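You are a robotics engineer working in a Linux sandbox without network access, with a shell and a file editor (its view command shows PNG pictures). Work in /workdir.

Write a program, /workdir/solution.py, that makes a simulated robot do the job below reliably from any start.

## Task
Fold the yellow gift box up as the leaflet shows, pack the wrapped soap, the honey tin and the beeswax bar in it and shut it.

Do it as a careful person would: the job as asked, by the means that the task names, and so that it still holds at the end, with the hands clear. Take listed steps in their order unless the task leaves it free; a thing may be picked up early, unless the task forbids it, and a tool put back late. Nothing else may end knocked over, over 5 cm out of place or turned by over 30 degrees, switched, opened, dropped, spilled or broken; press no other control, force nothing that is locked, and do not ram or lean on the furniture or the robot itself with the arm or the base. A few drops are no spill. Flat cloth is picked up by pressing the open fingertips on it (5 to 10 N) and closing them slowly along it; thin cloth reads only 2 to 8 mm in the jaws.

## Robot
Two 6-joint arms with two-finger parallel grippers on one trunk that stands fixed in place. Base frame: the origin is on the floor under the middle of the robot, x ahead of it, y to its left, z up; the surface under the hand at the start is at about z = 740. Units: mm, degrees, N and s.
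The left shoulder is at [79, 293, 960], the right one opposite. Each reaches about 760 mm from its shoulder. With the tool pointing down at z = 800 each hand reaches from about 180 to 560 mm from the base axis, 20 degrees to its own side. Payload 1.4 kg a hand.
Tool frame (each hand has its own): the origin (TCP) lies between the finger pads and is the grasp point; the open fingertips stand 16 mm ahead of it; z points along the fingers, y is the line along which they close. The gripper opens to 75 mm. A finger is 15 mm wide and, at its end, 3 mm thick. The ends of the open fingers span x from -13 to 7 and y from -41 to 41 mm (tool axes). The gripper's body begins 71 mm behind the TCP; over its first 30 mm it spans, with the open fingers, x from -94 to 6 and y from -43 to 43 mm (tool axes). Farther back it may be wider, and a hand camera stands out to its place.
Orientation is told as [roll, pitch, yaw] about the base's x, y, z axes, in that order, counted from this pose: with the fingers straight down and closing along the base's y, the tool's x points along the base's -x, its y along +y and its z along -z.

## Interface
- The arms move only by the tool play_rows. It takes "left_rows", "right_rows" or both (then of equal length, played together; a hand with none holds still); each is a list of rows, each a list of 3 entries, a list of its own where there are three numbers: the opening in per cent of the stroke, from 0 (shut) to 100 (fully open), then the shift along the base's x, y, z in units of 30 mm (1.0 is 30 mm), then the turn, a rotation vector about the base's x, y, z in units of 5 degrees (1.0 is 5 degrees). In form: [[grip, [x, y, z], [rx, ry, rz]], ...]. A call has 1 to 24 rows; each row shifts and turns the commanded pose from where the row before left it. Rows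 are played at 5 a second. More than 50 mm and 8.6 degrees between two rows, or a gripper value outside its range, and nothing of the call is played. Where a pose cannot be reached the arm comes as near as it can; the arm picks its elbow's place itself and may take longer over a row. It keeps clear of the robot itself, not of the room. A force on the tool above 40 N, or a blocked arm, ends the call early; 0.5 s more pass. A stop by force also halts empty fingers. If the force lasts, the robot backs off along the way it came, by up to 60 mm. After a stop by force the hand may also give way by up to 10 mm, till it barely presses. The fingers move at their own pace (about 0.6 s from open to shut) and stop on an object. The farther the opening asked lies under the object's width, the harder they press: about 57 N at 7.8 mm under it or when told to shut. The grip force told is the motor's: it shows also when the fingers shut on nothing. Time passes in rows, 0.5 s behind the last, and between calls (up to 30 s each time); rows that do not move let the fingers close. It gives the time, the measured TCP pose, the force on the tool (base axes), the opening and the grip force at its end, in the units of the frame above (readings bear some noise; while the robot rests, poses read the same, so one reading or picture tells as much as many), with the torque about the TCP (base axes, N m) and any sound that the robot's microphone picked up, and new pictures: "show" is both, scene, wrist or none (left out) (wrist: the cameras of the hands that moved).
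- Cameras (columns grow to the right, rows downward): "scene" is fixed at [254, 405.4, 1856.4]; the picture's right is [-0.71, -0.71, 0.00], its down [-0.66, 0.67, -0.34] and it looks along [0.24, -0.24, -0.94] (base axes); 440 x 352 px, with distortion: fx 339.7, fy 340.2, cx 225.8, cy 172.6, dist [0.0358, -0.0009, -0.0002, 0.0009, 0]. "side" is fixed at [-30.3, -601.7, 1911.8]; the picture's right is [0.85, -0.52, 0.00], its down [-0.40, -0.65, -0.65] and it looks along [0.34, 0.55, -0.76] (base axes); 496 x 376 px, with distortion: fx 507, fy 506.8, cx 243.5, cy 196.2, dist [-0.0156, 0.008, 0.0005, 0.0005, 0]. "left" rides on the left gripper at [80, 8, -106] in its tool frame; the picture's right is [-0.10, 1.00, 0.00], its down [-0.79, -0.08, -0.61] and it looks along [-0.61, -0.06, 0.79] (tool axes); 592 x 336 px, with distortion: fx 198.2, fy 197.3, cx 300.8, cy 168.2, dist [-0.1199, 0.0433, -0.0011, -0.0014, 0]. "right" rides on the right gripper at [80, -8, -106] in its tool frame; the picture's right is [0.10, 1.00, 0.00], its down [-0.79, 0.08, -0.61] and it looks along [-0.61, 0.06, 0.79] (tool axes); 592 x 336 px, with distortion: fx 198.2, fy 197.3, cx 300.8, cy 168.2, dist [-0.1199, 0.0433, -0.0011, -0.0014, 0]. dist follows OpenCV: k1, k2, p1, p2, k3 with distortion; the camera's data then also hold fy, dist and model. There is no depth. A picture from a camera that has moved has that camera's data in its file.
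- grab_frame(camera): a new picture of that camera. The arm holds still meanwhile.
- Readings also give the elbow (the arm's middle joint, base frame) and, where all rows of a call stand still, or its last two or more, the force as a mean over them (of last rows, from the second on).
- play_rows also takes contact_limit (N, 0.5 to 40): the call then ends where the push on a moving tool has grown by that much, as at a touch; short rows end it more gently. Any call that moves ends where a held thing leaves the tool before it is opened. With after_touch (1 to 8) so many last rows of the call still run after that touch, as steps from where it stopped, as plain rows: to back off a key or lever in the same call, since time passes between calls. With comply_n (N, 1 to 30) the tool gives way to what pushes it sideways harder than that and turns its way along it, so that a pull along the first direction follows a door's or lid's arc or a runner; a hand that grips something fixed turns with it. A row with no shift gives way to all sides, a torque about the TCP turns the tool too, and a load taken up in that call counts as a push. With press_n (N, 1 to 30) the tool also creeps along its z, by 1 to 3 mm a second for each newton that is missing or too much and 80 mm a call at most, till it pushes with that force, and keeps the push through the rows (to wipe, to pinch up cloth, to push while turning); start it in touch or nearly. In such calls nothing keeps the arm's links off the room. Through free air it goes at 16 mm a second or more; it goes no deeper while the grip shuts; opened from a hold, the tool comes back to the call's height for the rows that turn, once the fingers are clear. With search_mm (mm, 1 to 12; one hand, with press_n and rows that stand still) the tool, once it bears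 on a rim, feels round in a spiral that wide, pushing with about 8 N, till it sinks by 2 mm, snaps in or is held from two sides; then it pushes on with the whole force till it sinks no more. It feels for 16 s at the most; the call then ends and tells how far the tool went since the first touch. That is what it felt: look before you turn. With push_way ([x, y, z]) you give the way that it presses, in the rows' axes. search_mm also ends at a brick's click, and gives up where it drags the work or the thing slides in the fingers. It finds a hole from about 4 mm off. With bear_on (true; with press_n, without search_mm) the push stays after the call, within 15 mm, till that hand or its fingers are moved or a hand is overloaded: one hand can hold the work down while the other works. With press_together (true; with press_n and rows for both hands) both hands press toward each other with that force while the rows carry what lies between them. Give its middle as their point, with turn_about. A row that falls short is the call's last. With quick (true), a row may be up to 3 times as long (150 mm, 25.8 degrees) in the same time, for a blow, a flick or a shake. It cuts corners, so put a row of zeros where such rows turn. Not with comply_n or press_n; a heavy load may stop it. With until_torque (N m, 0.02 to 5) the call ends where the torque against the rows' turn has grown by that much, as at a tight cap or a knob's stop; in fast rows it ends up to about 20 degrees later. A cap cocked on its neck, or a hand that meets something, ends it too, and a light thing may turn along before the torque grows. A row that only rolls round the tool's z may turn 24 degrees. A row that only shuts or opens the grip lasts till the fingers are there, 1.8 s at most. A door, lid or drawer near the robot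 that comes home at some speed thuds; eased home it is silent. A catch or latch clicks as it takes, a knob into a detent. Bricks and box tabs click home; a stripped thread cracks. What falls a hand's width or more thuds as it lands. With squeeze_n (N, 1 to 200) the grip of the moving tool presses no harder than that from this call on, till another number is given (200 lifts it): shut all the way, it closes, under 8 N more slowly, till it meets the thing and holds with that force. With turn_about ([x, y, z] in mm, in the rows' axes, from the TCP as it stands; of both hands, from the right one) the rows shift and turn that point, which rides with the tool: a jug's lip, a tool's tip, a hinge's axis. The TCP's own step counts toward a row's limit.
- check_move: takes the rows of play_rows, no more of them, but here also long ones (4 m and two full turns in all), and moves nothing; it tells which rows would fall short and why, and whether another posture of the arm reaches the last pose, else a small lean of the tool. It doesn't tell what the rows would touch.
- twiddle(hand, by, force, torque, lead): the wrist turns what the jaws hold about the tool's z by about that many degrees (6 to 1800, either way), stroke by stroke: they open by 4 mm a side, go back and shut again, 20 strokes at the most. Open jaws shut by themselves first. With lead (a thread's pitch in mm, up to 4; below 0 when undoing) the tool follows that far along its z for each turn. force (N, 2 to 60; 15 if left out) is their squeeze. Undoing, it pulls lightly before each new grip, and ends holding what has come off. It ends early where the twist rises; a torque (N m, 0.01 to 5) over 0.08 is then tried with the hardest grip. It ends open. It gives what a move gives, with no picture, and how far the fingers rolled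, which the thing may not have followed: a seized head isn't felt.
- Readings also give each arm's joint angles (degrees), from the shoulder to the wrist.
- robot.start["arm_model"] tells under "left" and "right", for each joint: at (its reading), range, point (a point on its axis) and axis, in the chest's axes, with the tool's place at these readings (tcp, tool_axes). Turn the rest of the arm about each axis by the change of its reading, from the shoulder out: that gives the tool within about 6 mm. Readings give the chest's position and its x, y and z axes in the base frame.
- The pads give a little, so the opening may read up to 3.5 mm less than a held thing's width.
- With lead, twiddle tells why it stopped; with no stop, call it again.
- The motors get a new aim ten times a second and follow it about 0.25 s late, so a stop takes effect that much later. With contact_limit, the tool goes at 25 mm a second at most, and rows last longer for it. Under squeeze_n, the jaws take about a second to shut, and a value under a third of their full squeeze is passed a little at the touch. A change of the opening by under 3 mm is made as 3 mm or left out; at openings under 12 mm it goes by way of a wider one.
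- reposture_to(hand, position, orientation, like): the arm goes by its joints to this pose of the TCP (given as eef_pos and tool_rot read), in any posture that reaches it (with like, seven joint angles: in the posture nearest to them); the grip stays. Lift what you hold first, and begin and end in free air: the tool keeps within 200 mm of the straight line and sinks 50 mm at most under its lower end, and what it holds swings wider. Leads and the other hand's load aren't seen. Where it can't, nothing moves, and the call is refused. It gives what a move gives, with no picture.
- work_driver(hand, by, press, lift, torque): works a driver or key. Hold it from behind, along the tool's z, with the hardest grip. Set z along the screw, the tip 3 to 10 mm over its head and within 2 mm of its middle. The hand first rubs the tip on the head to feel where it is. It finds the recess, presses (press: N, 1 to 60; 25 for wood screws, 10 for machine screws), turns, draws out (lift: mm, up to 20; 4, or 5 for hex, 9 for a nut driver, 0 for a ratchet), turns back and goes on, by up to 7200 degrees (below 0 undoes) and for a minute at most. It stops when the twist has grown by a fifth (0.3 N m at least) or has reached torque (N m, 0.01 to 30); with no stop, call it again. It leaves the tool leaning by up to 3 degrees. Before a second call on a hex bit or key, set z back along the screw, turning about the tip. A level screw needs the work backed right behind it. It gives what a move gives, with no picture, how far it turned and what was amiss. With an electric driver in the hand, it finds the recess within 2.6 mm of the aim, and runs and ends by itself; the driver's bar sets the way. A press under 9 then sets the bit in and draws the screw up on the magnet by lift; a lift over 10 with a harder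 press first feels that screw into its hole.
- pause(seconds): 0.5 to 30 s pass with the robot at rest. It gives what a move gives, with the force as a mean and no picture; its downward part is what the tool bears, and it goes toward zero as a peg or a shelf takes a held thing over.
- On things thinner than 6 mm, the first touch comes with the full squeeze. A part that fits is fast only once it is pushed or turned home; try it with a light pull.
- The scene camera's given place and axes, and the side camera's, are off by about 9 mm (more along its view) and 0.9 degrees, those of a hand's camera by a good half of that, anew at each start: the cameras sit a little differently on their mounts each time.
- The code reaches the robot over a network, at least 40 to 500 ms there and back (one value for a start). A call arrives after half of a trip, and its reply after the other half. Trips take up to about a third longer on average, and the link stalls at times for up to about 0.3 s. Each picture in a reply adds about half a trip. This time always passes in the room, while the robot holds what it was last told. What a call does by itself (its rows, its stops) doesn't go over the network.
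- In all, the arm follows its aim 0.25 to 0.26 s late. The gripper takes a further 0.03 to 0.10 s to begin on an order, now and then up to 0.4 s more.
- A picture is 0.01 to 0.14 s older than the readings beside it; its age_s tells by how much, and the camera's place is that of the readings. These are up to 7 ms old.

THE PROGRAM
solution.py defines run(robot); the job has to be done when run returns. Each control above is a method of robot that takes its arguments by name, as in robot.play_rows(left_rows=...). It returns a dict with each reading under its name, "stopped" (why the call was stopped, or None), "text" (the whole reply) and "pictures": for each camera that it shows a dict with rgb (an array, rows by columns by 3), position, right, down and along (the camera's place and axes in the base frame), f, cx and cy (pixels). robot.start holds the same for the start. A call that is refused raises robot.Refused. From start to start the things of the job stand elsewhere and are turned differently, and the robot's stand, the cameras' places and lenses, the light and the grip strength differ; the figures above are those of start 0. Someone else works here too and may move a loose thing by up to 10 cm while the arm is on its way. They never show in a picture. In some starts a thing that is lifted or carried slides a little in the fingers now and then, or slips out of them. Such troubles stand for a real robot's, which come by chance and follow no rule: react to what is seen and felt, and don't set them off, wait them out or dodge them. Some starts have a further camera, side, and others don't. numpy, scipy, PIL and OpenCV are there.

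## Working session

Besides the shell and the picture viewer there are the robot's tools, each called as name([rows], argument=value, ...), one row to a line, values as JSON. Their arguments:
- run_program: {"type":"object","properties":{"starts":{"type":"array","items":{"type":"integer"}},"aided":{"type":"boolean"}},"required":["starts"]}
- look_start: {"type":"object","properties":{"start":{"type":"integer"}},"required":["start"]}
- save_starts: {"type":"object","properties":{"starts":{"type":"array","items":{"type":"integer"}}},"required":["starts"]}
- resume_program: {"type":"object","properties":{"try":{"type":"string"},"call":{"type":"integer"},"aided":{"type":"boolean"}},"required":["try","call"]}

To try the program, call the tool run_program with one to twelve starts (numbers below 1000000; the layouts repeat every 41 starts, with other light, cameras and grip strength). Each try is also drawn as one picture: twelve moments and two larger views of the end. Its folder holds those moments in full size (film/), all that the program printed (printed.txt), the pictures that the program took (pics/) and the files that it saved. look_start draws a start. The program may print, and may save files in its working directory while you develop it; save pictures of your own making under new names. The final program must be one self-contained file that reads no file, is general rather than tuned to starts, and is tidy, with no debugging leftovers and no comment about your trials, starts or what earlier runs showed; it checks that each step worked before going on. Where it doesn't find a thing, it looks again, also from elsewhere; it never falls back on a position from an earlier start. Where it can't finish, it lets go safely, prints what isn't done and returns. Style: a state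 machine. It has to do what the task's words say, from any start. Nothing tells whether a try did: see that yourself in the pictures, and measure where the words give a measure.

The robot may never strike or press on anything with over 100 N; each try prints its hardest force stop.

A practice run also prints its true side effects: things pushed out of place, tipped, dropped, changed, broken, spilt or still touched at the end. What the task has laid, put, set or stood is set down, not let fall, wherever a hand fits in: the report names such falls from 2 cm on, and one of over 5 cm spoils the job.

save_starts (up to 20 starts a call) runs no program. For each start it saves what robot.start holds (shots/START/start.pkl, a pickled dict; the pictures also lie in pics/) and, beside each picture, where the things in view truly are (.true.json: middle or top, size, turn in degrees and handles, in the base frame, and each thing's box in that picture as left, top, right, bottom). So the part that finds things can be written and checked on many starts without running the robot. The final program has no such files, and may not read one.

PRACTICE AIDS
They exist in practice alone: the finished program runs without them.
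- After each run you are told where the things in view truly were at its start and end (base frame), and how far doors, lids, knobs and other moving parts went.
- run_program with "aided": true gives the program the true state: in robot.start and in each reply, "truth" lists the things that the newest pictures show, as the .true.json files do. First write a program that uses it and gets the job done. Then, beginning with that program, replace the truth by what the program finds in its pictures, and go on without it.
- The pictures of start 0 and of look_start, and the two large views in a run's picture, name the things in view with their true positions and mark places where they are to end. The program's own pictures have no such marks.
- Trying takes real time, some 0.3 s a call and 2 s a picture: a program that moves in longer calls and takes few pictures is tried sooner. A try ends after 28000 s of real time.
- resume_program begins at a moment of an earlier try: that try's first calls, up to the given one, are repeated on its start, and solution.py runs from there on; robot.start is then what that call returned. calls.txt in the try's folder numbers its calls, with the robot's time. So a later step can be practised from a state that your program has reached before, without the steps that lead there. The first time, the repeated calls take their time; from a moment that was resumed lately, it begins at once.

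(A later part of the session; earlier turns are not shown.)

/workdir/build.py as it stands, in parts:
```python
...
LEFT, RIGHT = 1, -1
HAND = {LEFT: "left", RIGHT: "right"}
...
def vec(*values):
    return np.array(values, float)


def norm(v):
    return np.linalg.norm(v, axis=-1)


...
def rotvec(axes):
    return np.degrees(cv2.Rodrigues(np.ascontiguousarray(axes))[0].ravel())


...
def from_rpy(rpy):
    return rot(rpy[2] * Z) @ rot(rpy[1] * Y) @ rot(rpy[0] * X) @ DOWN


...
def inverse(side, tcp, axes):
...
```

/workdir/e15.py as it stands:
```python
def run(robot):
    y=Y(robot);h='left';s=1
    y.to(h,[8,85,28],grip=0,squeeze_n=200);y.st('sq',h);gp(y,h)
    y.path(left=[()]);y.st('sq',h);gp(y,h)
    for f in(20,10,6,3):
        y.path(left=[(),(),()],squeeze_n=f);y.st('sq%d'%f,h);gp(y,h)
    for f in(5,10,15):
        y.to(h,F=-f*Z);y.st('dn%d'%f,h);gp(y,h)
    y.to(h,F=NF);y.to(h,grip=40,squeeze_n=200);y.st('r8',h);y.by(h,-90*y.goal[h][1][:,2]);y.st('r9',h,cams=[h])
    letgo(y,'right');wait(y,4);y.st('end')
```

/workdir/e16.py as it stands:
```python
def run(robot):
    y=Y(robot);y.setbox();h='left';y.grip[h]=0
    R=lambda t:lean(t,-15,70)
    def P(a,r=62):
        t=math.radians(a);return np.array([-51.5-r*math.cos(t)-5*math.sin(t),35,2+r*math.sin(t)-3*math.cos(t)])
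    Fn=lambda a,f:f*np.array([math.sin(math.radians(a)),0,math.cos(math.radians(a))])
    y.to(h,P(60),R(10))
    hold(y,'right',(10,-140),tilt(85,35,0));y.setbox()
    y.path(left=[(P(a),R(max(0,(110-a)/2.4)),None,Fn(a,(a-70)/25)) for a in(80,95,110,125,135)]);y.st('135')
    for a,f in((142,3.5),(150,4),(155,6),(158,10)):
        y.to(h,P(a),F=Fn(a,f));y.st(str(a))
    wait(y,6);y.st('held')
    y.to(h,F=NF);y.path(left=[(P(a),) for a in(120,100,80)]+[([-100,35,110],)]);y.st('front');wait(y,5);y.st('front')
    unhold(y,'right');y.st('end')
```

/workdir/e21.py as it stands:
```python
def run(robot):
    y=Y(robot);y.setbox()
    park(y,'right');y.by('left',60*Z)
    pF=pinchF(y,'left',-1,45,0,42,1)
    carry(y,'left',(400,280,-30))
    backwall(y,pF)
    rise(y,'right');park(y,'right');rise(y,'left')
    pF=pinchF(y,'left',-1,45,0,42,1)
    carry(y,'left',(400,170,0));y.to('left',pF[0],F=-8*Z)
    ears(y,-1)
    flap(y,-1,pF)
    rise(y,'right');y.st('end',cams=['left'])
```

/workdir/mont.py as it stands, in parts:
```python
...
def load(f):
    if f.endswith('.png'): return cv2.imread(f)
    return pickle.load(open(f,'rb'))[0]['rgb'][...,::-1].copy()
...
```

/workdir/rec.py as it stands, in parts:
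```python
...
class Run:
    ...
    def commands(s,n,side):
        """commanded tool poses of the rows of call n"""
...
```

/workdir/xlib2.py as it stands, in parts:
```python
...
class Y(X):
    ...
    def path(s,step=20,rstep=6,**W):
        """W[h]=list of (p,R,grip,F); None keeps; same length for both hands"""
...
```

```bash
cd /workdir && sed -n 400,741p src/e_job.py; cat dev.py
```

```text
            self.views = [self.rig.view(name) for name in self.rig.fixed_cameras]
            self.belief.fit(self.views)
            self.note_room(self.views + [view for view in self.first_views if view.side == RIGHT])

    def viewpoints(self, side, count=6):
        """Unlike postures from which a hand's camera sees the blank, in a short order."""
        centre = vec(*self.belief.place[:2], TABLE)
        bearing = atan2(*(centre - shoulder_of(side))[1::-1])
        q = self.planner.random.uniform(np.r_[bearing - 35, LOWEST[1:] + 8], np.r_[bearing + 35, HIGHEST[1:] - 8], (40000, 6))
        arm = Posture(side, q)
        eye, sight = arm.tcp + arm.axes @ EYE, arm.axes @ SIGHT
        distance = norm(centre - eye)
        good = ((dot(centre - eye, sight) > 0.9 * distance) & (eye[:, 2] - TABLE > 0.55 * distance) & (distance > 200)
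                & (arm.axes[:, 2, 2] < -0.6) & (arm.tcp[:, 2] > TABLE + 60))
        q, distance = q[good], distance[good]
        spheres = Posture(side, q).spheres(STROKE)
        room = np.min([self.planner.clearance(*spheres), apart(spheres, self.arm_spheres(-side)) - 30,
                       (spheres[0][..., 2] - spheres[1]).min(-1) - TABLE, 6 * leeway(side, q)], 0)
        candidates = q[room > 45][np.argsort(distance[room > 45])[:max(30, (distance[room > 45] < 310).sum())]]
        if len(candidates) < count:
            raise Trouble("there is no room to look at the blank")
        chosen = [candidates[norm(candidates - self.rig.arms[side].aim).argmin()]]
        while len(chosen) < count:
            distances = norm((candidates[:, None] - chosen) * (2, 1, 1, 1, 1, 0.6)).min(1)
            chosen.append(candidates[np.argsort(distances)[int(0.85 * len(distances))]])
        orders = ([chosen[0], *rest] for rest in itertools.permutations(chosen[1:]))
        return min(orders, key=lambda order: np.abs(np.diff([*order, PARKED[side]], axis=0)).max(1).sum())

    def first_with_room(self, ways, footing=FOOTING):
        """Of (way, tasks) in the order of liking, the first with ample room here, or the best, or None."""
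        best = (-np.inf, None)
        for way, tasks in ways:
            best = max(best, (self.planner.comfort_here(tasks, footing=footing), way), key=lambda pair: pair[0])
            if best[0] > AMPLE:
                break
        return best[1]

    def crease_ways(self):
        for peak, side, y, anchor in itertools.product((52, 43, 34), HAND, (35, -35), (1, -1)):
            yield (side, peak, anchor, y), [Task(side, sided(crease_front, side, {}, peak, anchor, y))]

    def raise_ways(self, angle):
        slants = (25, 16, 7)[:1 + (angle > 13) + (angle > 19)]
        for spot, slant, yaw, side in itertools.product(FRONT_PRESSES, slants, (70, 45), HAND):
            presser, swing = sided(press, -side, {}, *spot), sided(raise_front, side, {"front": angle}, slant, yaw)
            yield (side, slant, yaw, spot), [Task(-side, presser, swing[0]), Task(side, swing, presser[-1])]

    def drag_blank(self, angle):
        """Slides the blank under the fingertips to where there is room for the front wall."""
        tasks = [Task(LEFT, crease_front({}, 34, 1, 35)), *next(self.raise_ways(angle))[1]]
        plans = [plan for side in HAND for plan in
                 self.plan_station(side, "flat", lambda grip: tasks, [self.belief.folds], FLAT_FOOTING)]
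        if not plans:
            raise Trouble("there is no place with room for the front wall")
        _, side, option, legs = max(plans, key=lambda plan: plan[0])
        self.bring(side, "flat", option, legs)
        self.let_go(side)
        self.look([side], ["front"])

    def crease_front(self):
        way = self.first_with_room(self.crease_ways(), FLAT_FOOTING)
        if not way or not self.first_with_room(self.raise_ways(rest_after(way[1]))):
            return self.drag_blank(10)
        side, *way = way
        force = 16 + 4 * min(self.tries[State.CREASE_FRONT, None], 3)
        self.follow(side, self.begin(side, crease_front, *way, force))
        self.end(side, front=rest_after(way[0]))

    def raise_front(self):
        way = self.first_with_room(self.raise_ways(self.belief.folds["front"]))
        if not way:
            return self.drag_blank(self.belief.folds["front"])
        side, *way, spot = way
        self.go_to(side, sided(raise_front, side, self.belief.folds, *way), self.belief.place)
        self.hold(-side, "press", press, *spot)
        self.follow(side, self.begin(side, raise_front, *way))
        self.let_go(-side)
        self.end(side, front=87)

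    def take_tipped(self, side, operation, tilts):
        """The other hand tips the blank; this one takes a flap of it, and both lower it again."""
        path = self.begin(side, operation)
        grip = self.held(-side).then(force=0 * Z, stride=12)
        tips = Path(tilted(grip if side == LEFT else grip.mirrored(), tilt) for tilt in tilts).on(side)
        self.follow(-side, [grip, tips[0]])
        self.follow(side, path.stage(0) + path.stage(1))
        self.rig.follow({side: path.stage(2), -side: tips[1:]}, self.belief.place)
        return path.stage(3)

    def tipped_tasks(self, holder, grip, operation, tilts):
        path = sided(operation, -holder, self.belief.folds)
        tipped = Path([tilted(grip if holder == RIGHT else grip.mirrored(), tilts[0])]).on(-holder)[0]
        return path, [Task(-holder, path.stage(0) + path.stage(1) + path.stage(2), tipped)]

    def raise_back(self):
        def tasks(holder, grip):
            path, tipping = self.tipped_tasks(holder, grip, raise_back, BACK_TILTS)
            presser = sided(press, holder, {}, *BACK_PRESS)
            return tipping + [Task(holder, presser), Task(-holder, path.stage(3), presser[-1])]

        holder = self.station([LEFT, RIGHT], "front", tasks, [{"back": 40}, {"back": 60}])
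        swing = self.take_tipped(-holder, raise_back, BACK_TILTS)
        self.holds[-holder] = "wing"
        self.expect(3, back=14, **{SIDE[-holder] + "wing": 20})
        self.hold(holder, "press", press, *BACK_PRESS)
        self.follow(-holder, swing)
        self.holds[-holder] = None
        self.expect(4, lid=-8, **{SIDE[-holder] + "wing": 3})
        self.belief.reset("back", 64, 6)
        self.let_go(holder)
        self.end(-holder, back=64)

    def side_station(self, side):
        """The other hand brings the box to where this one can do the ears and the flap of its side."""
        def tasks(holder, grip):
            path, tipping = self.tipped_tasks(holder, grip, crease_flap, FLAP_TILTS)
            ears = [sided(fold_ear, side, self.belief.folds, wall) for wall in self.open_ears(side)]
            return tipping + [Task(side, part, grip) for part in (path.stage(3), *ears)]

        self.station([-side], "front", tasks)

    def fold_ears(self, side):
        self.side_station(side)
        self.bear_down(-side, 8)
        for wall in self.open_ears(side):
            self.follow(side, self.begin(side, fold_ear, wall))
            self.end(side, **{f"{SIDE[side]}{wall} ear": 75})

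    def crease_flap(self, side):
        self.side_station(side)
        bend = self.take_tipped(side, crease_flap, FLAP_TILTS)
        self.bear_down(-side, 6)
        self.follow(side, bend)
        self.expect(2, **{SIDE[side] + "top": 1, SIDE[side] + "inner": 1})
        self.end(side, **{SIDE[side] + "outer": 30})

    def roll_wall(self, side):
        folds, first = self.belief.folds, not self.latched
        rolls = {s: sided(roll_wall, s, folds) for s in HAND}
        if first:
            ear = sided(hold_back_ear, -side, folds)
            tasks = [Task(-side, ear), Task(side, rolls[side], ear[-1]), Task(-side, rolls[-side], rolls[side][-1])]
            if self.holds[side] != "front" or self.planner.comfort_here(tasks) < 6:
                self.station([side], "front", lambda holder, grip: [Task(-side, ear.stage(0), grip), *tasks])
            ear = self.hold(-side, "ear", hold_back_ear)
            self.expect(2, back=68, **{SIDE[-side] + "back ear": UPRIGHT})
        else:
            self.station([-side], "wall", lambda holder, grip: [Task(side, rolls[side], grip)])
            self.bear_down(-side, 6)
        path, clicks = self.begin(side, roll_wall), self.rig.clicks
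        self.follow(side, path.stage(0))
        if first:
            self.follow(-side, ear.stage(1))
        self.follow(side, path.stage(1))
        for force in (20, 25):
            if self.rig.clicks == clicks:
                self.follow(side, [self.held(side).then(force=-force * Z, dwell=0.6)])
        self.expect(1 if self.rig.clicks > clicks else 8, front=UPRIGHT, back=UPRIGHT,
                    **{SIDE[side] + name: angle for name, angle in LATCHED.items()})
        if self.rig.clicks == clicks:
            raise Trouble("the tab did not click")
        self.latched.add(side)
        self.follow(side, path.stage(2))
        self.holds[side] = "wall" if first else "latch"
        self.belief.loosen("lid", 4)
        self.let_go(-side)

    def find_good(self, good):
        """Looks for a good with the fixed cameras, and then with a hand's camera from above."""
        lookouts = [None, PARKED[RIGHT]] + [inverse(RIGHT, vec(x, y, TABLE + 230), leaning(0, 25))
                                            for x, y in ((450, -300), (560, -150), (430, -20), (330, -200))]
        for q in lookouts:
            if q is not None:
                self.travel(RIGHT, q)
            if good in self.note_goods([self.rig.view(name) for name in (*self.rig.fixed_cameras, "right")]):
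                return True
        return False

    def support_at(self, place):
        if self.board is None:
            return BOARD_SIZE[2]
        on_board = (np.abs((vec(*place[:2], 0) - vec(*self.board[:2], 0)) @ rot(self.board[2] * Z)) < BOARD_SIZE / 2)
        return BOARD_SIZE[2] * on_board.all()

    def best_pick(self, good, place, leans):
        """(leeway, hand, good's frame, lean) of the most comfortable grip on a good."""
        turns = np.arange(0, 360, 15 if good.round else 180)
        frames = place + np.outer(turns, Z)
        others = np.array([spot for other, spot in self.spots.items() if other is not good] or [[0, 0, 0]])
        card = placed(self.belief.place, np.vstack(panel_points(self.belief.folds, "cloud")))
        best = (-np.inf,)
        for side, lean in itertools.product((RIGHT, LEFT), leans):
            path = pick_good(good, self.support_at(place), lean)
            score = np.min([self.planner.leeway(side, move, frames) for move in path], 0)
            spheres = self.planner.spheres(side, path[2], frames)
            room = np.minimum(apart(spheres, (card, np.zeros(len(card)))),
                              self.planner.clearance(*spheres, skip=("board", good)) + 8)
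            score = np.minimum(np.minimum(score, 15), room) - 5 * (side == LEFT) * (score > 6)
            best = max(best, (score.max(), side, int(score.argmax()), lean))
        return best[0], best[1], frames[best[2]], best[3]

    def pack(self, good):
        def tasks(holder, grip):
            return [Task(RIGHT, set_good(g, vec(*g.berth), PACK_LEAN, PACK_HEIGHT)) for g in GOODS]

        if self.planner.comfort_here(tasks(None, None)) < 6:
            self.station(sorted(HAND, key=lambda side: not self.holds[side]), "wall", tasks)
        for side in HAND:
            self.let_go(side)
        if good not in self.spots and not self.find_good(good):
            if self.seen_inside(good):
                return self.packed.add(good)
            raise Trouble(f"the {good.name} is not to be seen")
        score, side, frame, lean = self.best_pick(good, self.spots[good], [PACK_LEAN])
        direct = score > 2 and side == RIGHT
        if not direct:
            score, side, frame, lean = self.best_pick(good, self.spots[good], (0, 15, 45, 55, 62))
        frame = self.pick(good, side, frame, lean)
        if direct:
            self.put(good, side, set_good(good, vec(*good.berth), lean, PACK_HEIGHT), None)
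            self.packed.add(good)
        else:
            self.shuttle(good, side, frame, lean)

    def pick(self, good, side, frame, lean):
        """Looks at a good from close by, and takes it."""
        support = self.support_at(frame)
        path = pick_good(good, support, lean)
        self.go_to(side, path, frame)
        view = self.rig.view(HAND[side])
        spots = [spot for spot in spot_good(good, view, self.belief.camera(view), TABLE + support)
                 if norm(spot[1][:2] - frame[:2]) < 35]
        del self.spots[good], self.planner.solids[good]
        if not spots:
            raise Shifted(f"the {good.name} has been moved")
        seen = min(spots, key=lambda spot: spot[0])[1]
        turn = 0 if good.round else (seen[2] - frame[2] + 90) % 180 - 90
        if abs(turn) > 15:
            self.note_spot(good, seen)
            raise Shifted(f"the {good.name} has been turned")
        frame = vec(*seen[:2], frame[2] + turn)
        self.engaged.add(side)
        self.follow(side, path, frame)
        self.load = side, set_good(good, support * Z, lean, 100), frame
        self.engaged.discard(side)
        return frame

    def put(self, good, side, path, place):
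        """Sets the carried good down along a path in the frame at this place, or in the box."""
        self.go_to(side, path, self.belief.place if place is None else place)
        if place is None:
            self.look([side])
        self.engaged.add(side)
        self.follow(side, path.stage(0), place)
        self.load = None
        self.follow(side, path.stage(1), place)
        self.engaged.discard(side)

    def shuttle(self, good, side, frame, lean):
        """Sets a good that was hard to reach down where the right hand can take it well."""
        middle = frame if self.board is None else self.board
        places = [vec(*placed(middle, vec(0, y, 0)[None])[0, :2], yaw)
                  for y in range(-100, 101, 25) for yaw in range(-90, 91, 30)]
        places += [vec(x, y, yaw) for x in (380, 450) for y in (-300, -200, -100) for yaw in (-30, 0, 30)]
        card = np.vstack(self.belief.rims())

        def comfort(place):
            support = self.support_at(place)
            body = block(place, good.length + 20, good.width + 50, 20)
            free = min(self.planner.clearance(body, skip=("board",) * bool(support)), norm(card[:, None] - body).min() - 30)
            moves = [(side, move) for move in set_good(good, support * Z, lean, 100)[:3:2]]
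            moves += [(RIGHT, move) for move in pick_good(good, support, PACK_LEAN)[:3:2]]
            if free < 0 or body[:, 0].min() < self.planner.table_edge:
                return -np.inf
            return min(12, *(self.planner.leeway(s, move, place) for s, move in moves)) - norm(place - frame) / 200

        place = max(places, key=comfort)
        self.put(good, side, set_good(good, self.support_at(place) * Z, lean, 100), place)
        self.note_spot(good, place)

    def seen_inside(self, good):
        path = set_good(good, vec(0, 0, CARD), PACK_LEAN, PACK_HEIGHT + 30)
        self.go_to(RIGHT, [path[0].then(gap=STROKE)], self.belief.place)
        views = [self.rig.view(name) for name in (*self.rig.fixed_cameras, "right")]
        return any(norm(place[:2] - self.belief.place[:2]) < 70 for view in views for height in (CARD, 20)
                   for _, place in spot_good(good, view, self.belief.camera(view), TABLE + height))

    def lid_station(self, holders, operations):
        """A holder brings the box to where the other hand can do the first of these, or all of them."""
        folds = self.belief.folds
        later = {**folds, "tuck": max(folds["tuck"], 78), "lid": -15}
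        for count in range(len(operations), 0, -1):
            def tasks(holder, grip):
                return [Task(-holder, sided(operation, -holder, later if k else folds), grip)
                        for k, operation in enumerate(operations[:count])]
            try:
                holder = self.station(holders, "wall", tasks, [{"lid": -50}] * (crease_tuck in operations))
            except Trouble:
                if count == 1 or self.engaged - {side for side in HAND if self.holds[side]}:
                    raise
            else:
                self.bear_down(holder, 6)
                return -holder

    def crease_tuck(self):
        side = self.lid_station([LEFT], [crease_tuck, fold_wing])
        self.follow(side, self.begin(side, crease_tuck))
        self.end(side, lid=-16, tuck=80)

    def fold_wing(self, side):
        last = self.belief.folds[SIDE[-side] + "wing"] >= 82
        self.lid_station([-side], [fold_wing, shut_lid] if last else [fold_wing])
        self.follow(side, self.begin(side, fold_wing))
        self.belief.loosen("lid", 4)
        self.end(side, **{SIDE[side] + "wing": 95})

    def shut_lid(self):
        side = self.lid_station(sorted(HAND, key=lambda side: not self.holds[side]), [shut_lid])
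        path = self.begin(side, shut_lid)
        self.follow(side, path.stage(0))
        self.holds[-side] = None
        way_out = release(self.held(-side), 100)
        self.follow(-side, way_out.to(way_out[-1].point + vec(0, -side * 70, 40)))
        self.engaged.discard(-side)
        self.follow(side, path.stage(1))
        self.expect(2, tuck=92, **{SIDE[s] + "wing": 92 for s in HAND})
        self.belief.loosen("place", (8, 8, 4))
        self.end(side, lid=90)

    def press_lid(self):
        side = max(HAND, key=lambda s: self.planner.comfort_here([Task(s, sided(press_lid, s, self.belief.folds))]))
        self.follow(side, self.begin(side, press_lid))
        self.end(side, lid=90)

    def finish(self):
        self.park()
        self.look(check=["lid"])
        self.finished = self.belief.folds["lid"] >= 86


def run(robot):
    Job(robot).run()


# ================================================================ development harness
import pickle, time, traceback, sys
np.set_printoptions(precision=1, suppress=True, linewidth=220)
TN = {"front wall": "front", "back wall": "back", "lid": "lid", "tuck flap": "tuck"}
for _s in ("left ", "right "):
    TN.update({_s + a: _s + b for a, b in (("outer wall", "outer"), ("wall top", "top"), ("inner wall", "inner"),
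              ("front ear", "front ear"), ("back ear", "back ear"), ("lid wing", "wing"))})
SH = lambda n: {"front": "F", "back": "B", "lid": "Lid", "tuck": "Tk"}.get(n) or n[0].upper() + "".join(w[0] for w in n.split()[1:])
class Cap(BaseException): pass
class Spy:
    def __init__(s, robot):
        s.r, s.start, s.Refused, s.n, s.t = robot, robot.start, robot.Refused, 0, 0.0
        s.f, s.tr, s.recs, s.looks, s.T, s.TF, s.place, s.tilt, s.troubles = open("log.txt", "w"), open("trace.txt", "w"), [], [], {}, {}, None, 0, 0
        s.note("start", robot.start, {})
    def log(s, *a):
        for f in (s.f, s.tr): print("%3d %5.1f" % (s.n, s.t), *a, file=f, flush=True)
    def note(s, name, reply, k):
        s.t = reply.get("t", s.t); old = dict(s.TF); op = s.place
        for t in reply.get("truth") or []:
            s.T[t["name"]] = t; n = t["name"].replace("yellow gift box", "").strip()
            if n in TN: s.TF[TN[n]] = t["now"]
            if t["name"] == "yellow gift box": s.place, s.tilt = vec(*t["centre"][:2], (t["yaw"] + 180) % 180 - 90), t.get("tilt", 0)
        s.recs.append((s.n, name, k, {a: ({c: {x: y for x, y in p.items() if x != "rgb"} for c, p in b.items()} if a == "pictures" else b) for a, b in reply.items()}))
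        what = name[:5] + "".join(" %s%d" % (h[0].upper(), len(k[h + "_rows"])) for h in ("left", "right") if h + "_rows" in k) + " " + str(k.get("camera", k.get("squeeze_n", k.get("seconds", ""))))
        ch = " ".join("%s%.0f" % (SH(n), a) for n, a in s.TF.items() if abs(a - old.get(n, 0)) > 0.5)
        mv = " box%s t%s" % (s.place, s.tilt) if s.place is not None and (op is None or norm(s.place - op) > 0.5 or s.tilt) else ""
        extra = [l for l in reply["text"].splitlines() if "heard" in l or "reach" in l] if name != "start" else []
        if name != "grab_frame" or ch or mv:
            print("%3d %5.1f  %-14s g%.1f/%.1f %s%s %s" % (s.n, s.t, what, reply.get("left_finger_gap", -1), reply.get("right_finger_gap", -1), ch, mv, (reply["stopped"] or "") + " ".join(extra)), file=s.tr, flush=True)
    def __getattr__(s, name):
        def f(**k):
            if s.t > CAP: raise Cap("time cap")
            s.n += 1; reply = getattr(s.r, name)(**k); s.note(name, reply, k); return reply
        return f
    def versus(s, B, names=()):
        if s.place is None: return "place %s %s" % (B.place, " ".join("%s%.0f" % (SH(n), B.folds[n]) for n in names))
        F = B.folds
        return "dplace %s " % (B.place - s.place) + " ".join("%s %.0f/%.0f" % (SH(n), F[n], s.TF[n]) for n in s.TF if n in names or abs(F[n] - s.TF[n]) > 5)
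def wrap(cls, name, before=None, after=None):
    inner = getattr(cls, name)
    def f(self, *a, **k):
        if before: before(self, *a, **k)
        r = inner(self, *a, **k)
        if after: after(self, r, *a, **k)
        return r
    setattr(cls, name, f)
def _view(self, r, name): r.call = SPY.n
wrap(Rig, "view", after=_view)
def _prelook(self, sides=(), check=()):
    SPY.looks.append(dict(n=SPY.n, mean=self.belief.mean.copy(), cov=self.belief.cov.copy(), sides=list(sides), check=list(check)))
wrap(Job, "look", before=_prelook, after=lambda self, r, sides=(), check=(): SPY.log("  look", list(sides), SPY.versus(self.belief, check)))
def _fit(self, r, views):
    SPY.lastfit = self.match
    if not r or self.match[0] < 0.7 * self.match[1] or self.match[2] > 25: SPY.log("  fit", "ok" if r else "FAILED", [v.name for v in views], "%d/%d chi %.0f" % self.match)
wrap(Belief, "fit", after=_fit)
def _state(self, r):
    SPY.state = "%s %s" % (r[0].name, getattr(r[1], "name", r[1]) or "")
    SPY.log(SPY.state, "at", self.belief.place.round(), {HAND[k][0]: v for k, v in self.holds.items() if v} or "", "| true " + " ".join("%s%.0f" % (SH(n), a) for n, a in SPY.TF.items() if abs(a) > 2.5))
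    SPY.looks.append(dict(n=SPY.n, mean=self.belief.mean.copy(), cov=self.belief.cov.copy(), state=SPY.state))
    if r[0].name in STOP_AT: raise Cap("reached " + r[0].name)
wrap(Job, "next_state", after=_state)
def _recover(self):
    e = sys.exc_info()[1]
    if e is None: return
    SPY.troubles += 1; SPY.log("TROUBLE", e, [f.name for f in traceback.extract_tb(e.__traceback__)][1:])
    if SPY.troubles > TROUBLES: raise Cap("too many troubles")
wrap(Job, "recover", before=_recover)
wrap(Job, "begin", before=lambda self, side, op, *a: SPY.log("  begin", HAND[side], op.__name__, [x for x in a if np.isscalar(x)]))
wrap(Job, "carry", before=lambda self, side, legs: SPY.log("  carry", HAND[side], self.holds[side], np.array(legs).round().tolist()))
wrap(Job, "pick", before=lambda self, good, side, frame, *a: SPY.log("  pick", good.name, HAND[side], frame, a, "true", [SPY.T.get(good.name, {}).get(k) for k in ("centre", "yaw")]))
def _room(self, r, views):
    tr = lambda n: vec(*SPY.T[n]["centre"][:2], SPY.T[n]["yaw"]) if n in SPY.T else None
    SPY.log("  room", SPY.versus(self.belief), "leaflet" in self.planner.solids, "edge %.0f" % self.planner.table_edge, "board", self.board, tr("goods board"), [(g.name[-4:], p - tr(g.name) if g.name in SPY.T else p) for g, p in self.spots.items()])
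wrap(Job, "note_room", after=_room)
def run(robot):
    global SPY
    SPY = Spy(robot)
    try:
        job = SPY.job = Job(SPY)
        (EXPERIMENT or Job.run)(job)
    except Cap as cap: print("stopped:", cap)
    except Exception:
        traceback.print_exc(file=SPY.f); print(traceback.format_exc()[-600:])
    finally:
        print("t %.0f in %s" % (SPY.t, getattr(SPY, "state", ""))); SPY.f.flush()
        pickle.dump((SPY.recs, SPY.looks), open("record.pkl", "wb"))
```

```bash
cd /workdir && grep -l check_move *.py; grep -rh "meet the robot" runs/*/printed.txt | sort | uniq -c | sort -rn | head -12 | cut -c1-420; cat rec.py; ls runs/056_start30 runs/056_start30/pics | head -40; cat mk.sh
```

```text
      1 TEXT ["right hand out of reach, approached as far as the arm can: row 4 (row 4: the arm would meet the robot's body; short by 11.0 mm and 5.0 degrees)"]
      1 TEXT ["right hand out of reach, approached as far as the arm can: row 1 (row 1: the arm would meet the robot's body; short by 12.0 mm and 5.0 degrees)"]
      1 TEXT ["left hand out of reach, approached as far as the arm can: row 2 (row 2: the arm would meet the robot's body; short by 9.0 mm and 0.0 degrees)"]
      1 TEXT ["left hand out of reach, approached as far as the arm can: row 1 (row 1: the arm would meet the robot's body; short by 12.0 mm and 0.0 degrees)"]
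import os
os.environ.setdefault('OMP_NUM_THREADS','1');os.environ.setdefault('OPENBLAS_NUM_THREADS','1')
import pickle,json,glob,time,sys
for f in('a_geom','b_vision','c_motion','d_ops','e_job'): exec(compile(open('src/%s.py'%f).read(),'src/%s.py'%f,'exec'))
np.set_printoptions(precision=1,suppress=True,linewidth=200)
_d=open('dev.py').read();exec(_d[_d.index('TN = '):_d.index('class Cap')])
class Run:
    def __init__(s,name):
        s.dir='runs/'+name;s.recs,s.looks=pickle.load(open(s.dir+'/record.pkl','rb'))
    def readings(s,n):
        r={}
        for k in range(max(0,n-6),n+1): r.update(s.recs[k][3])
        return r
    def view(s,n):
        c,p=next(iter(s.recs[n][3]['pictures'].items()));v=View(c,{**p,'rgb':cv2.imread('%s/pics/%03d_%s.png'%(s.dir,n,c))[...,::-1].copy()},s.readings(n));v.call=n;return v
    def views_after(s,n):
        o=[]
        while n+1<len(s.recs) and s.recs[n+1][1]=='grab_frame' and s.recs[n+1][2]['camera'] not in [v.name for v in o]: n+=1;o.append(s.view(n))
        return o
    def belief(s,n):
        l=[l for l in s.looks if l['n']<=n][-1];B=Belief();B.mean,B.cov=l['mean'].copy(),l['cov'].copy();return B
    def truth(s,n):
        F={k:0. for k in FOLDS};pl=None
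        for k in range(n+1):
            for t in s.recs[k][3].get('truth') or []:
                m=t['name'].replace('yellow gift box','').strip()
                if m in TN: F[TN[m]]=t['now']
                if t['name']=='yellow gift box': pl=vec(*t['centre'][:2],(t['yaw']+180)%180-90)
        return pl,F
    def commands(s,n,side):
        """commanded tool poses of the rows of call n"""
        h=HAND[side];p,R=None,None
        for k in range(n+1):
            _,name,a,r=s.recs[k];out=[]
            for g,d,w in a.get(h+'_rows',[]) if name=='play_rows' else []:
                p=p+30*vec(*d);R=rot(5*vec(*w))@R;out.append((p,R,g*.75))
            if k==0 or r['stopped'] or 'out of reach' in r['text'] or a.get('hand')==h: p,R=vec(*r[h+'_eef_pos']),from_rpy(r[h+'_tool_rot'])
        return out
def draw(B,v,scale=1,feat=False,dots=True):
    im=v.rgb[...,::-1].copy() if not feat else cv2.applyColorMap(np.uint8(np.clip((v.gold+.2)/.7,0,1)*255),cv2.COLORMAP_TURBO)
    im=cv2.resize(im,None,fx=scale,fy=scale,interpolation=cv2.INTER_CUBIC);cam=B.camera(v)
    for r in B.rims(): cv2.polylines(im,[np.int32(((v.project(cam,r)+.5)*scale-.5)*8)],True,(255,120,0),1,cv2.LINE_AA,3)
    return im
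def crop(B,v,size=420,rad=300,**k):
    if v.side: return draw(B,v,1,**k)
    cam=B.camera(v);c=placed(B.place,vec(40,0,30)[None])[0];u=v.project(cam,c);r=rad/norm(c-cam[1])*v.focal[0];sc=size/2/r
    im=cv2.copyMakeBorder(draw(B,v,sc,**k),size,size,size,size,0);x,y=np.int32(u*sc+size/2);return im[y:y+size,x:x+size]
def sheet(ims,cols,out='v/m.png'):
    rows=[ims[k:k+cols] for k in range(0,len(ims),cols)];W=max(sum(i.shape[1] for i in r) for r in rows);o=[]
    for r in rows:
        a=np.zeros((max(i.shape[0] for i in r),W,3),np.uint8);x=0
        for i in r: a[:i.shape[0],x:x+i.shape[1]]=i;x+=i.shape[1]
        o.append(a)
    cv2.imwrite(out,np.vstack(o))
runs/056_start30:
calls.txt
film
film.png
log.txt
pics
printed.txt
record.pkl
solution.py
trace.txt

runs/056_start30/pics:
000_left.json
000_left.png
000_right.json
000_right.png
000_scene.json
000_scene.png
000_side.json
000_side.png
004_scene.json
004_scene.png
005_side.json
005_side.png
007_scene.json
007_scene.png
008_left.json
008_left.png
010_scene.json
010_scene.png
011_left.json
011_left.png
013_scene.json
013_scene.png
014_left.json
014_left.png
016_scene.json
016_scene.png
017_left.json
017_left.png
#!/bin/bash
# ./mk.sh            final build;  ./mk.sh dev "CAP=200"   adds the logging harness
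cat src/a_geom.py src/b_vision.py src/c_motion.py src/d_ops.py src/e_job.py > build.py
if [ "$1" = dev ]; then { cat build.py; echo; echo "CAP=1e9;TROUBLES=99;STOP_AT=();EXPERIMENT=None"; echo "$2"; cat dev.py; } > solution.py; else cp build.py solution.py; fi
python3 -m py_compile solution.py && wc -l solution.py
```

View /workdir/start0/pics/000_side.png

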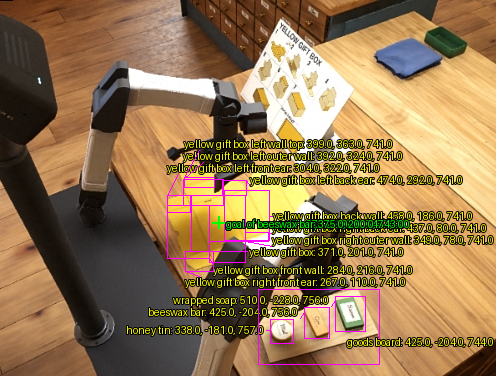

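```bash
cd /workdir && python3 - <<'E'
import re
s=open('rec.py').read()
s=s.replace("""s.recs,s.looks=pickle.load(open(s.dir+'/record.pkl','rb'))
""","""recs,s.looks=pickle.load(open(s.dir+'/record.pkl','rb'))
        s.recs=[]
        for r in recs:
            while len(s.recs)<r[0]: s.recs.append((len(s.recs),'refused',{},{'stopped':None,'text':''}))
            s.recs.append(r)
        fs=sorted(f for f in glob.glob(s.dir+'/pics/*.png') if '/000_' not in f)
        s.files=dict(zip([r[0] for r in s.recs if r[1]=='grab_frame'],sorted(fs,key=lambda f:int(os.path.basename(f).split('_')[0]))))
""").replace("cv2.imread('%s/pics/%03d_%s.png'%(s.dir,n,c))","cv2.imread(s.files[n])")
open('rec.py','w').write(s)
E
cat > d8.py <<'E'
from rec import *
for st in (2,8,13,19,25,30):
    R=Run('056_start%d'%st)
    print(st,len(R.files),sum(r[1]=='grab_frame' for r in R.recs),list(R.files.items())[-1])
    for n,name,a,r in R.recs:
        if name=='play_rows' and 'right_rows' in a and (r['stopped'] and 'blocked' in r['stopped'] or (st==30 and 55<n<70 and len(a['right_rows'])>11)):
            c=R.commands(n,RIGHT);p=vec(*r['right_eef_pos']);Rm=from_rpy(r['right_tool_rot'])
            print(n,r['stopped'],len(c),r['right_wrist_force'],[l for l in r['text'].splitlines() if 'back' in l or 'gave' in l])
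            for k in range(7,len(c)): print('   ',k+1,c[k][0]-p,'ang %.1f'%norm(rotvec(c[k][1]@Rm.T)),inverse(RIGHT,c[k][0],c[k][1])-inverse(RIGHT,p,Rm))
            break
E
python3 d8.py
```

```text
2 63 63 (133, 'runs/056_start2/pics/149_right.png')
116 stopped in row 12 (right hand): the arm was blocked; the commanded pose is now the measured one 12 [-9.9, -8.2, 3.9] []
    8 [-27.3 -30.4 -75.3] ang 13.5 [ 0.2  4.6 -0.2  9.4 -3.7  2. ]
    9 [ -41.7  -46.3 -104.9] ang 18.8 [ 0.2  6.3  0.8 12.  -5.1  2.6]
    10 [ -57.7  -63.4 -132.8] ang 24.1 [ 0.2  7.9  1.9 14.6 -6.5  3.2]
    11 [ -75.   -81.7 -158.7] ang 29.3 [ 0.2  9.6  2.9 17.2 -7.8  3.8]
    12 [ -93.5 -101.  -182.5] ang 34.6 [ 0.2 11.3  3.9 19.9 -9.2  4.4]
8 52 52 (103, 'runs/056_start8/pics/117_right.png')
63 stopped in row 12 (right hand): the arm was blocked; the commanded pose is now the measured one 12 [-0.9, -1.1, 1.8] []
    8 [-23.1 -27.  -50. ] ang 10.1 [ 0.1  3.2  1.   5.8 -3.9  2. ]
    9 [-36.3 -40.9 -70.5] ang 14.7 [ 0.1  4.6  1.8  8.  -5.4  2.6]
    10 [-50.4 -55.6 -89.5] ang 19.3 [ 0.1  6.   2.6 10.3 -7.   3.1]
    11 [ -65.5  -70.9 -107. ] ang 23.8 [ 0.1  7.4  3.4 12.6 -8.5  3.6]
    12 [ -81.3  -86.9 -122.9] ang 28.4 [  0.1   8.7   4.2  14.9 -10.1   4.2]
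13 57 57 (107, 'runs/056_start13/pics/121_right.png')
80 stopped in row 12 (right hand): the arm was blocked; the commanded pose is now the measured one 12 [-4.9, -6.6, 3.1] []
    8 [-28.1 -42.5 -77.2] ang 15.2 [-0.2  4.3  0.1 10.3 -0.8  2. ]
    9 [ -45.1  -64.2 -107.3] ang 21.4 [-0.2  6.   1.2 13.6 -0.8  2.5]
    10 [ -63.4  -87.4 -134.6] ang 27.6 [-0.2  7.6  2.2 17.  -0.8  3. ]
    11 [ -82.8 -112.  -158.9] ang 33.7 [-0.2  9.3  3.3 20.4 -0.8  3.5]
    12 [-103.  -137.7 -180.1] ang 39.9 [-0.2 11.   4.3 23.8 -0.8  4. ]
19 47 47 (92, 'runs/056_start19/pics/107_right.png')
65 stopped in row 12 (right hand): the arm was blocked; the commanded pose is now the measured one 12 [-7.5, -7.5, 3.9] []
    8 [-32.  -40.1 -77.9] ang 15.4 [ 0.1  4.  -0.1 11.4 -2.8  2. ]
    9 [ -47.5  -59.4 -110.4] ang 21.3 [ 0.1  5.8  1.  14.3 -3.9  2.7]
    10 [ -64.6  -80.3 -140.6] ang 27.1 [ 0.1  7.6  2.1 17.2 -5.   3.3]
    11 [ -83.  -102.5 -168.1] ang 33.0 [ 0.1  9.4  3.2 20.2 -6.1  4. ]
    12 [-102.6 -125.8 -192.9] ang 38.8 [ 0.1 11.2  4.3 23.1 -7.3  4.7]
25 52 52 (96, 'runs/056_start25/pics/111_left.png')
73 stopped in row 12 (right hand): the arm was blocked; the commanded pose is now the measured one 12 [-2.5, -1.3, 1.9] []
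    8 [-22.8 -22.6 -55.3] ang 11.0 [ 0.4  3.5  0.6  6.5 -5.2  1.4]
    9 [-34.8 -34.9 -78.5] ang 15.4 [ 0.4  5.   1.4  8.5 -7.1  2. ]
    10 [ -48.1  -48.1 -100.5] ang 19.8 [ 0.4  6.5  2.3 10.4 -9.   2.5]
    11 [ -62.4  -62.1 -121.2] ang 24.3 [  0.4   8.    3.1  12.3 -10.9   3.1]
    12 [ -77.7  -76.8 -140.4] ang 28.7 [  0.4   9.5   4.   14.2 -12.9   3.6]
30 68 68 (160, 'runs/056_start30/pics/177_right.png')
62 None 15 [-8.0, -3.0, 1.9] []
    8 [   2.3 -211.7  112.2] ang 24.6 [-20.4 -25.8   6.5  27.1 -15.6  15. ]
    9 [  13.4 -176.8   94.5] ang 20.7 [-17.  -21.5   5.4  22.5 -13.   12.4]
    10 [  19.9 -140.9   76.2] ang 16.7 [-13.6 -17.2   4.4  17.8 -10.3   9.9]
    11 [  21.7 -104.5   57.5] ang 12.6 [-10.1 -12.9   3.4  13.2  -7.7   7.3]
    12 [ 18.8 -68.2  38.3] ang 8.4 [-6.7 -8.5  2.4  8.5 -5.   4.8]
    13 [ 11.2 -32.6  18.8] ang 4.1 [-3.3 -4.2  1.4  3.9 -2.4  2.3]
    14 [ 3.  -8.5  5. ] ang 1.0 [-0.9 -1.2  0.7  0.6 -0.5  0.5]
    15 [-1.1  1.6 -1. ] ang 0.4 [ 0.1  0.1  0.4 -0.7  0.3 -0.3]
```

```bash
cd /workdir && cat runs/056_start30/log.txt | cut -c1-200; sed -n '/begin right press/,+12p' runs/056_start30/trace.txt | head -60 | cut -c1-150
```

```text
  0   0.0 SURVEY  at [400. 200.   0.]  | true 
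  4   6.1   room dplace [ 5.   5.4 -0.7]  True edge 309 board [ 602.1 -315.5   27. ] [ 598. -325.   25.] [('soap', array([ 4.4,  5.9, -0.2])), (' bar', array([21.3, -9. ,  2.1])), (' tin', array([  1.
  4   6.1 CALIBRATE 1 at [458.  89.  -3.]  | true 
 23  31.2 CALIBRATE -1 at [454.  82.  -2.]  | true 
 45  59.2   room dplace [-0.5  0.2 -0.4]  True edge 304 board [ 597.  -319.8   24. ] [ 598. -325.   25.] [('soap', array([0.8, 1.2, 0.3])), (' bar', array([-1.7, -0.3,  0.2])), (' tin', array([ -2. , 
 45  59.2 CREASE_FRONT  at [452.  84.  -2.]  | true 
 45  59.2   begin left crease_front [34, 1, 35, 20]
 48  65.7   look [1] dplace [-0.6  0.2 -0.4] 
 60  89.5   look [1] dplace [-0.8  0.2 -0.2] F 9/11
 60  89.5 RAISE_FRONT  at [450.  84.  -2.]  | true F11
 61  95.6   begin right press [33, 25, 22]
 64  99.2   look [-1] dplace [-0.5  0.1 -0.2] 
 65 102.8   begin left raise_front [25, 70]
 68 103.8   look [1] dplace [-0.6  0.3 -0.2] 
 77 124.6   look [1] dplace [-0.7  0.2 -0.3] Rfe 0/-32 F 83/92 Lfe 0/-32
 77 124.6 RAISE_BACK  at [450.  84.  -2.]  | true Rfe-32 F92 Lfe-32
 77 124.6   begin left grip_front [45, 0, -1]
 80 127.5   look [1] dplace [-0.9  0.2 -0.3] Rfe 0/-32 F 85/92 Lfe 0/-32
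 82 131.9   carry left front [[445.0, 142.0, -16.0], [440.0, 200.0, -30.0]]
 83 135.2   begin right raise_back []
 86 136.8   look [-1] dplace [-0.8 -0.2 -0. ] Rfe 0/-32 Lfe 0/-32
 90 145.3   begin left press [0, 140, 18]
 95 150.3   look [1] dplace [-1.4  0.8 -0.4] Rfe 0/-32 Lfe 0/-32 B 14/3 Lid -0/5
104 171.8   look [-1] dplace [-2.5  2.1 -0. ] Rfe 0/-32 Lfe 0/-32 B 64/62 Rw -1/4 Lid -5/2
104 171.8 FOLD_EARS -1 at [430. 203. -33.]  | true Rfe-32 F91 Lfe-32 B62 Rw4
104 171.8   begin left grip_front [45, 0, -1]
107 175.1   look [1] dplace [-2.4  1.9 -0.1] Rfe 0/-32 Lfe 0/-32 Rw -1/4
109 178.9   carry left front [[435.0, 202.0, -22.0], [440.0, 200.0, -10.0]]
112 182.8   begin right fold_ear ['front']
115 185.9   look [-1] dplace [-1.4  1.   0.2] Rfe 0/-32 Lfe 0/-32 Rw -1/4
125 198.8   look [-1] dplace [-1.1  0.2  0.2] Rfe 75/-33 Lfe 0/-32 Rw -1/4
125 198.8   begin right fold_ear ['back']
128 201.2   look [-1] dplace [-1.2  0.3  0.2] Rfe 75/-33 Lfe 0/-32
138 214.1   fit ok ['scene', 'side', 'right'] 311/537 chi 2
138 214.1   look [-1] dplace [-0.8  0.1  0.2] Rfe 75/-33 Lfe 0/-32 Rbe 76/73 B 62/53 Rw -2/4
138 214.1 CREASE_FLAP -1 at [438. 199. -10.] {'l': 'front'} | true Rfe-33 F89 Lfe-32 Rbe73 B53 Rw4
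138 214.1   begin right crease_flap []
141 216.7   look [-1] dplace [-1.   0.2  0.1] Rfe 75/-33 Lfe 0/-32 B 61/53 Rw -2/4
154 236.3   fit ok ['scene', 'side', 'right'] 341/561 chi 3
154 236.3   look [-1] dplace [-1.  -0.2 -0.1] Rfe 75/-33 Lfe 0/-32 Ro 35/34 B 61/52 Rw -2/4
154 236.3 FOLD_EARS 1 at [439. 200. -10.] {'l': 'front'} | true Rfe-33 F89 Lfe-32 Ro34 Rbe73 B52 Rw4
156 240.3   begin right grip_front [50, -30, 1]
160 245.6   fit ok ['scene', 'right'] 216/340 chi 4
160 245.6   look [-1] dplace [-1.7  0.2  0.2] Rfe 75/-33 Lfe 0/-32 B 61/53 Rw -2/4
162 249.8   carry right front [[439.0, 190.0, -0.0], [440.0, 180.0, 10.0]]
 61  95.6   begin right press [33, 25, 22]
 62  99.2  play_ R15      g0.0/0.0  
 64  99.2   look [-1] dplace [-0.5  0.1 -0.2] 
 65 102.8  play_ R12      g0.0/0.0  
 65 102.8   begin left raise_front [25, 70]
 66 103.8  play_ L2       g0.0/0.0  
 68 103.8   look [1] dplace [-0.6  0.3 -0.2] 
 69 106.0  play_ L5       g0.0/0.0  
 70 111.4  play_ L24      g0.0/0.0 Rfe-19 F144 Lfe-19 
 71 112.3  play_ L1       g0.0/0.0 Rfe-29 F148 Lfe-29 
 72 118.9  pause 6        g0.0/0.0 Rfe-64 F157 Lfe-64 
 73 122.0  play_ L12      g0.0/0.0 Rfe-32 F92 Lfe-32 
 74 124.6  play_ R10      g0.0/0.0  
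```

```bash
cd /workdir && cat e9.py | cut -c1-260 | head -50; grep -n "def front" -A26 xops.py | cut -c1-240 | head -60
```

```text
def run(robot):
    y=Y(robot);h='left';y.setbox()
    crease(y,h,(-55,35),(-1,0),1,0,34)
    assert angles(y)['F']>5
    y.grip[h]=0
    R=lambda t:lean(t,-15,70)
    def P(a,r=62):
        t=math.radians(a);return np.array([-51.5-r*math.cos(t)-5*math.sin(t),35,2+r*math.sin(t)-3*math.cos(t)])
    y.jto(h,[-142,35,80],R(25))
    hold(y,'right',(28,-25),tilt(85,45,0));y.setbox()
    y.to(h,[-140,35,6],settle=2);y.st('before')
    y.to(h,[-116,35,5]);y.st('in')
    y.path(left=[([-112,35,15],),([-105,35,30],),(P(50),R(25))]);y.st('50')
    y.path(left=[(P(a),R(max(0,(110-a)/2.4))) for a in(65,80,95,110,125)]);y.st('125')
    y.to(h,P(137),F=[3,0,-3]);y.st('135');wait(y,8);y.st('135')
    y.to(h,F=NF);y.path(left=[(P(a),) for a in(120,100,80)]+[([-100,35,110],)]);y.st('front',cams=[h])
    unhold(y,'right');y.st('end')
```

```bash
cd /workdir && grep -n "^def hold" -A8 xops.py xlib2.py e*.py | head -20 | cut -c1-240; grep -n "BACK_PRESS\|hold(y" e16.py e21.py e15.py e14.py e13.py e12.py | cut -c1-220 | head; cat > d8.py <<'E'
from rec import *
for st,ns in ((30,(65,96,97)),(8,(63,)),(19,(65,))):
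    R=Run('056_start%d'%st)
    for n in ns:
        _,name,a,r=R.recs[n]
        for side in HAND:
            h=HAND[side]
            if h+'_rows' not in a: continue
            c=R.commands(n,side);p=vec(*r[h+'_eef_pos']);Rm=from_rpy(r[h+'_tool_rot'])
            print(st,n,h,r['t']-R.recs[n-1][3]['t'],r['stopped'],len(c),r[h+'_wrist_force'])
            for k in range(max(0,len(c)-9),len(c)): print('   ',k+1,c[k][0]-p,'ang %.1f'%norm(rotvec(c[k][1]@Rm.T)),inverse(side,c[k][0],c[k][1])-inverse(side,p,Rm))
E
python3 d8.py; grep -h "blocked" runs/*/printed.txt | cut -c1-160 | sort | uniq -c | sort -rn | head
```

```text
xops.py:7:def hold(y,h,p,R,N=14):
xops.py-8-    y.grip[h]=0;retip(y,h,[0,0,16]);p=np.array([*p,3.]);up=-R[:,2]
xops.py-9-    y.jto(h,p+80*up,R);y.to(h,p+10*Z,settle=2);y.to(h,p);y.to(h,F=-N*Z);y.st('hold',h)
xops.py-10-def unhold(y,h):
xops.py-11-    y.to(h,F=NF);y.by(h,-80*y.goal[h][1][:,2])
xops.py-12-def adopt(y,h):
xops.py-13-    y.off[h]=np.zeros(6);y.goal[h]=(*y.where(h),y.goal[h][2])
xops.py-14-def crease(y,h,p,d,sg,pit,roll=35,N=15,T=3):
xops.py-15-    """p: anchor point, d: unit direction to the free edge, sg: +1 if the anchor is the +y finger"""
--
xops.py:43:def holdF(y,s,t=30,N=6):
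xops.py-44-    h=HS[s];p,R=pinchF(y,h,s,s*50,-s*t,r=42,dF=1);return p,R
xops.py-45-def mix(Ra,Rb,t): return rv(logR(Rb@Ra.T)*min(1,max(0,t)))@Ra
xops.py-46-def ear(y,s,w,Ra,Rb,top=135,T=4):
xops.py-47-    h=HS[s];a=angles(y);A={w:a.get(w,{'F':80,'B':66}[w])};n=SN[s]+w+'e';x=(51.5+26)*(1 if w=='B' else -1);y.grip[h]=0;retip(y,h,[0,0,16])
xops.py-48-    P=lambda e,t=7:onp({**A,n:e},n,x,s*121,-t)
xops.py-49-    Fn=lambda e:frames({**A,n:e})[n][0][:,2]*(.4+e/100)
xops.py-50-    y.jto(h,P(0,25)-80*Ra[:,2],Ra);y.to(h,P(0,25),settle=1)
xops.py-51-    y.path(**{h:[(P(e),mix(Ra,Rb,(e-30)/75),None,Fn(e)) for e in range(0,top+1,15)]});y.st('ear',h);y.to(h,settle=2);wait(y,T);y.st('ear',h)
e16.py:8:    hold(y,'right',(10,-140),tilt(85,35,0));y.setbox()
e16.py:14:    unhold(y,'right');y.st('end')
     11 Trouble in raising the front wall: a move was cut short: stopped in row 12 (right hand): the arm was blocked; the commanded pose is now the measured one
      1 Trouble in creasing the front wall: a move was cut short: stopped in row 7 (left hand): the arm was blocked (arm near the robot's body); the commanded pose is n
      1 TEXT ['stops so far: 1', 'stopped in row 3 (right hand): the arm was blocked; the commanded pose is now the measured one']Traceback (most recent call last):
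  File "/workdir/d8.py", line 10, in <module>
    print(st,n,h,r['t']-R.recs[n-1][3]['t'],r['stopped'],len(c),r[h+'_wrist_force'])
                        ~~~~~~~~~~~~~~^^^^^
KeyError: 't'
```

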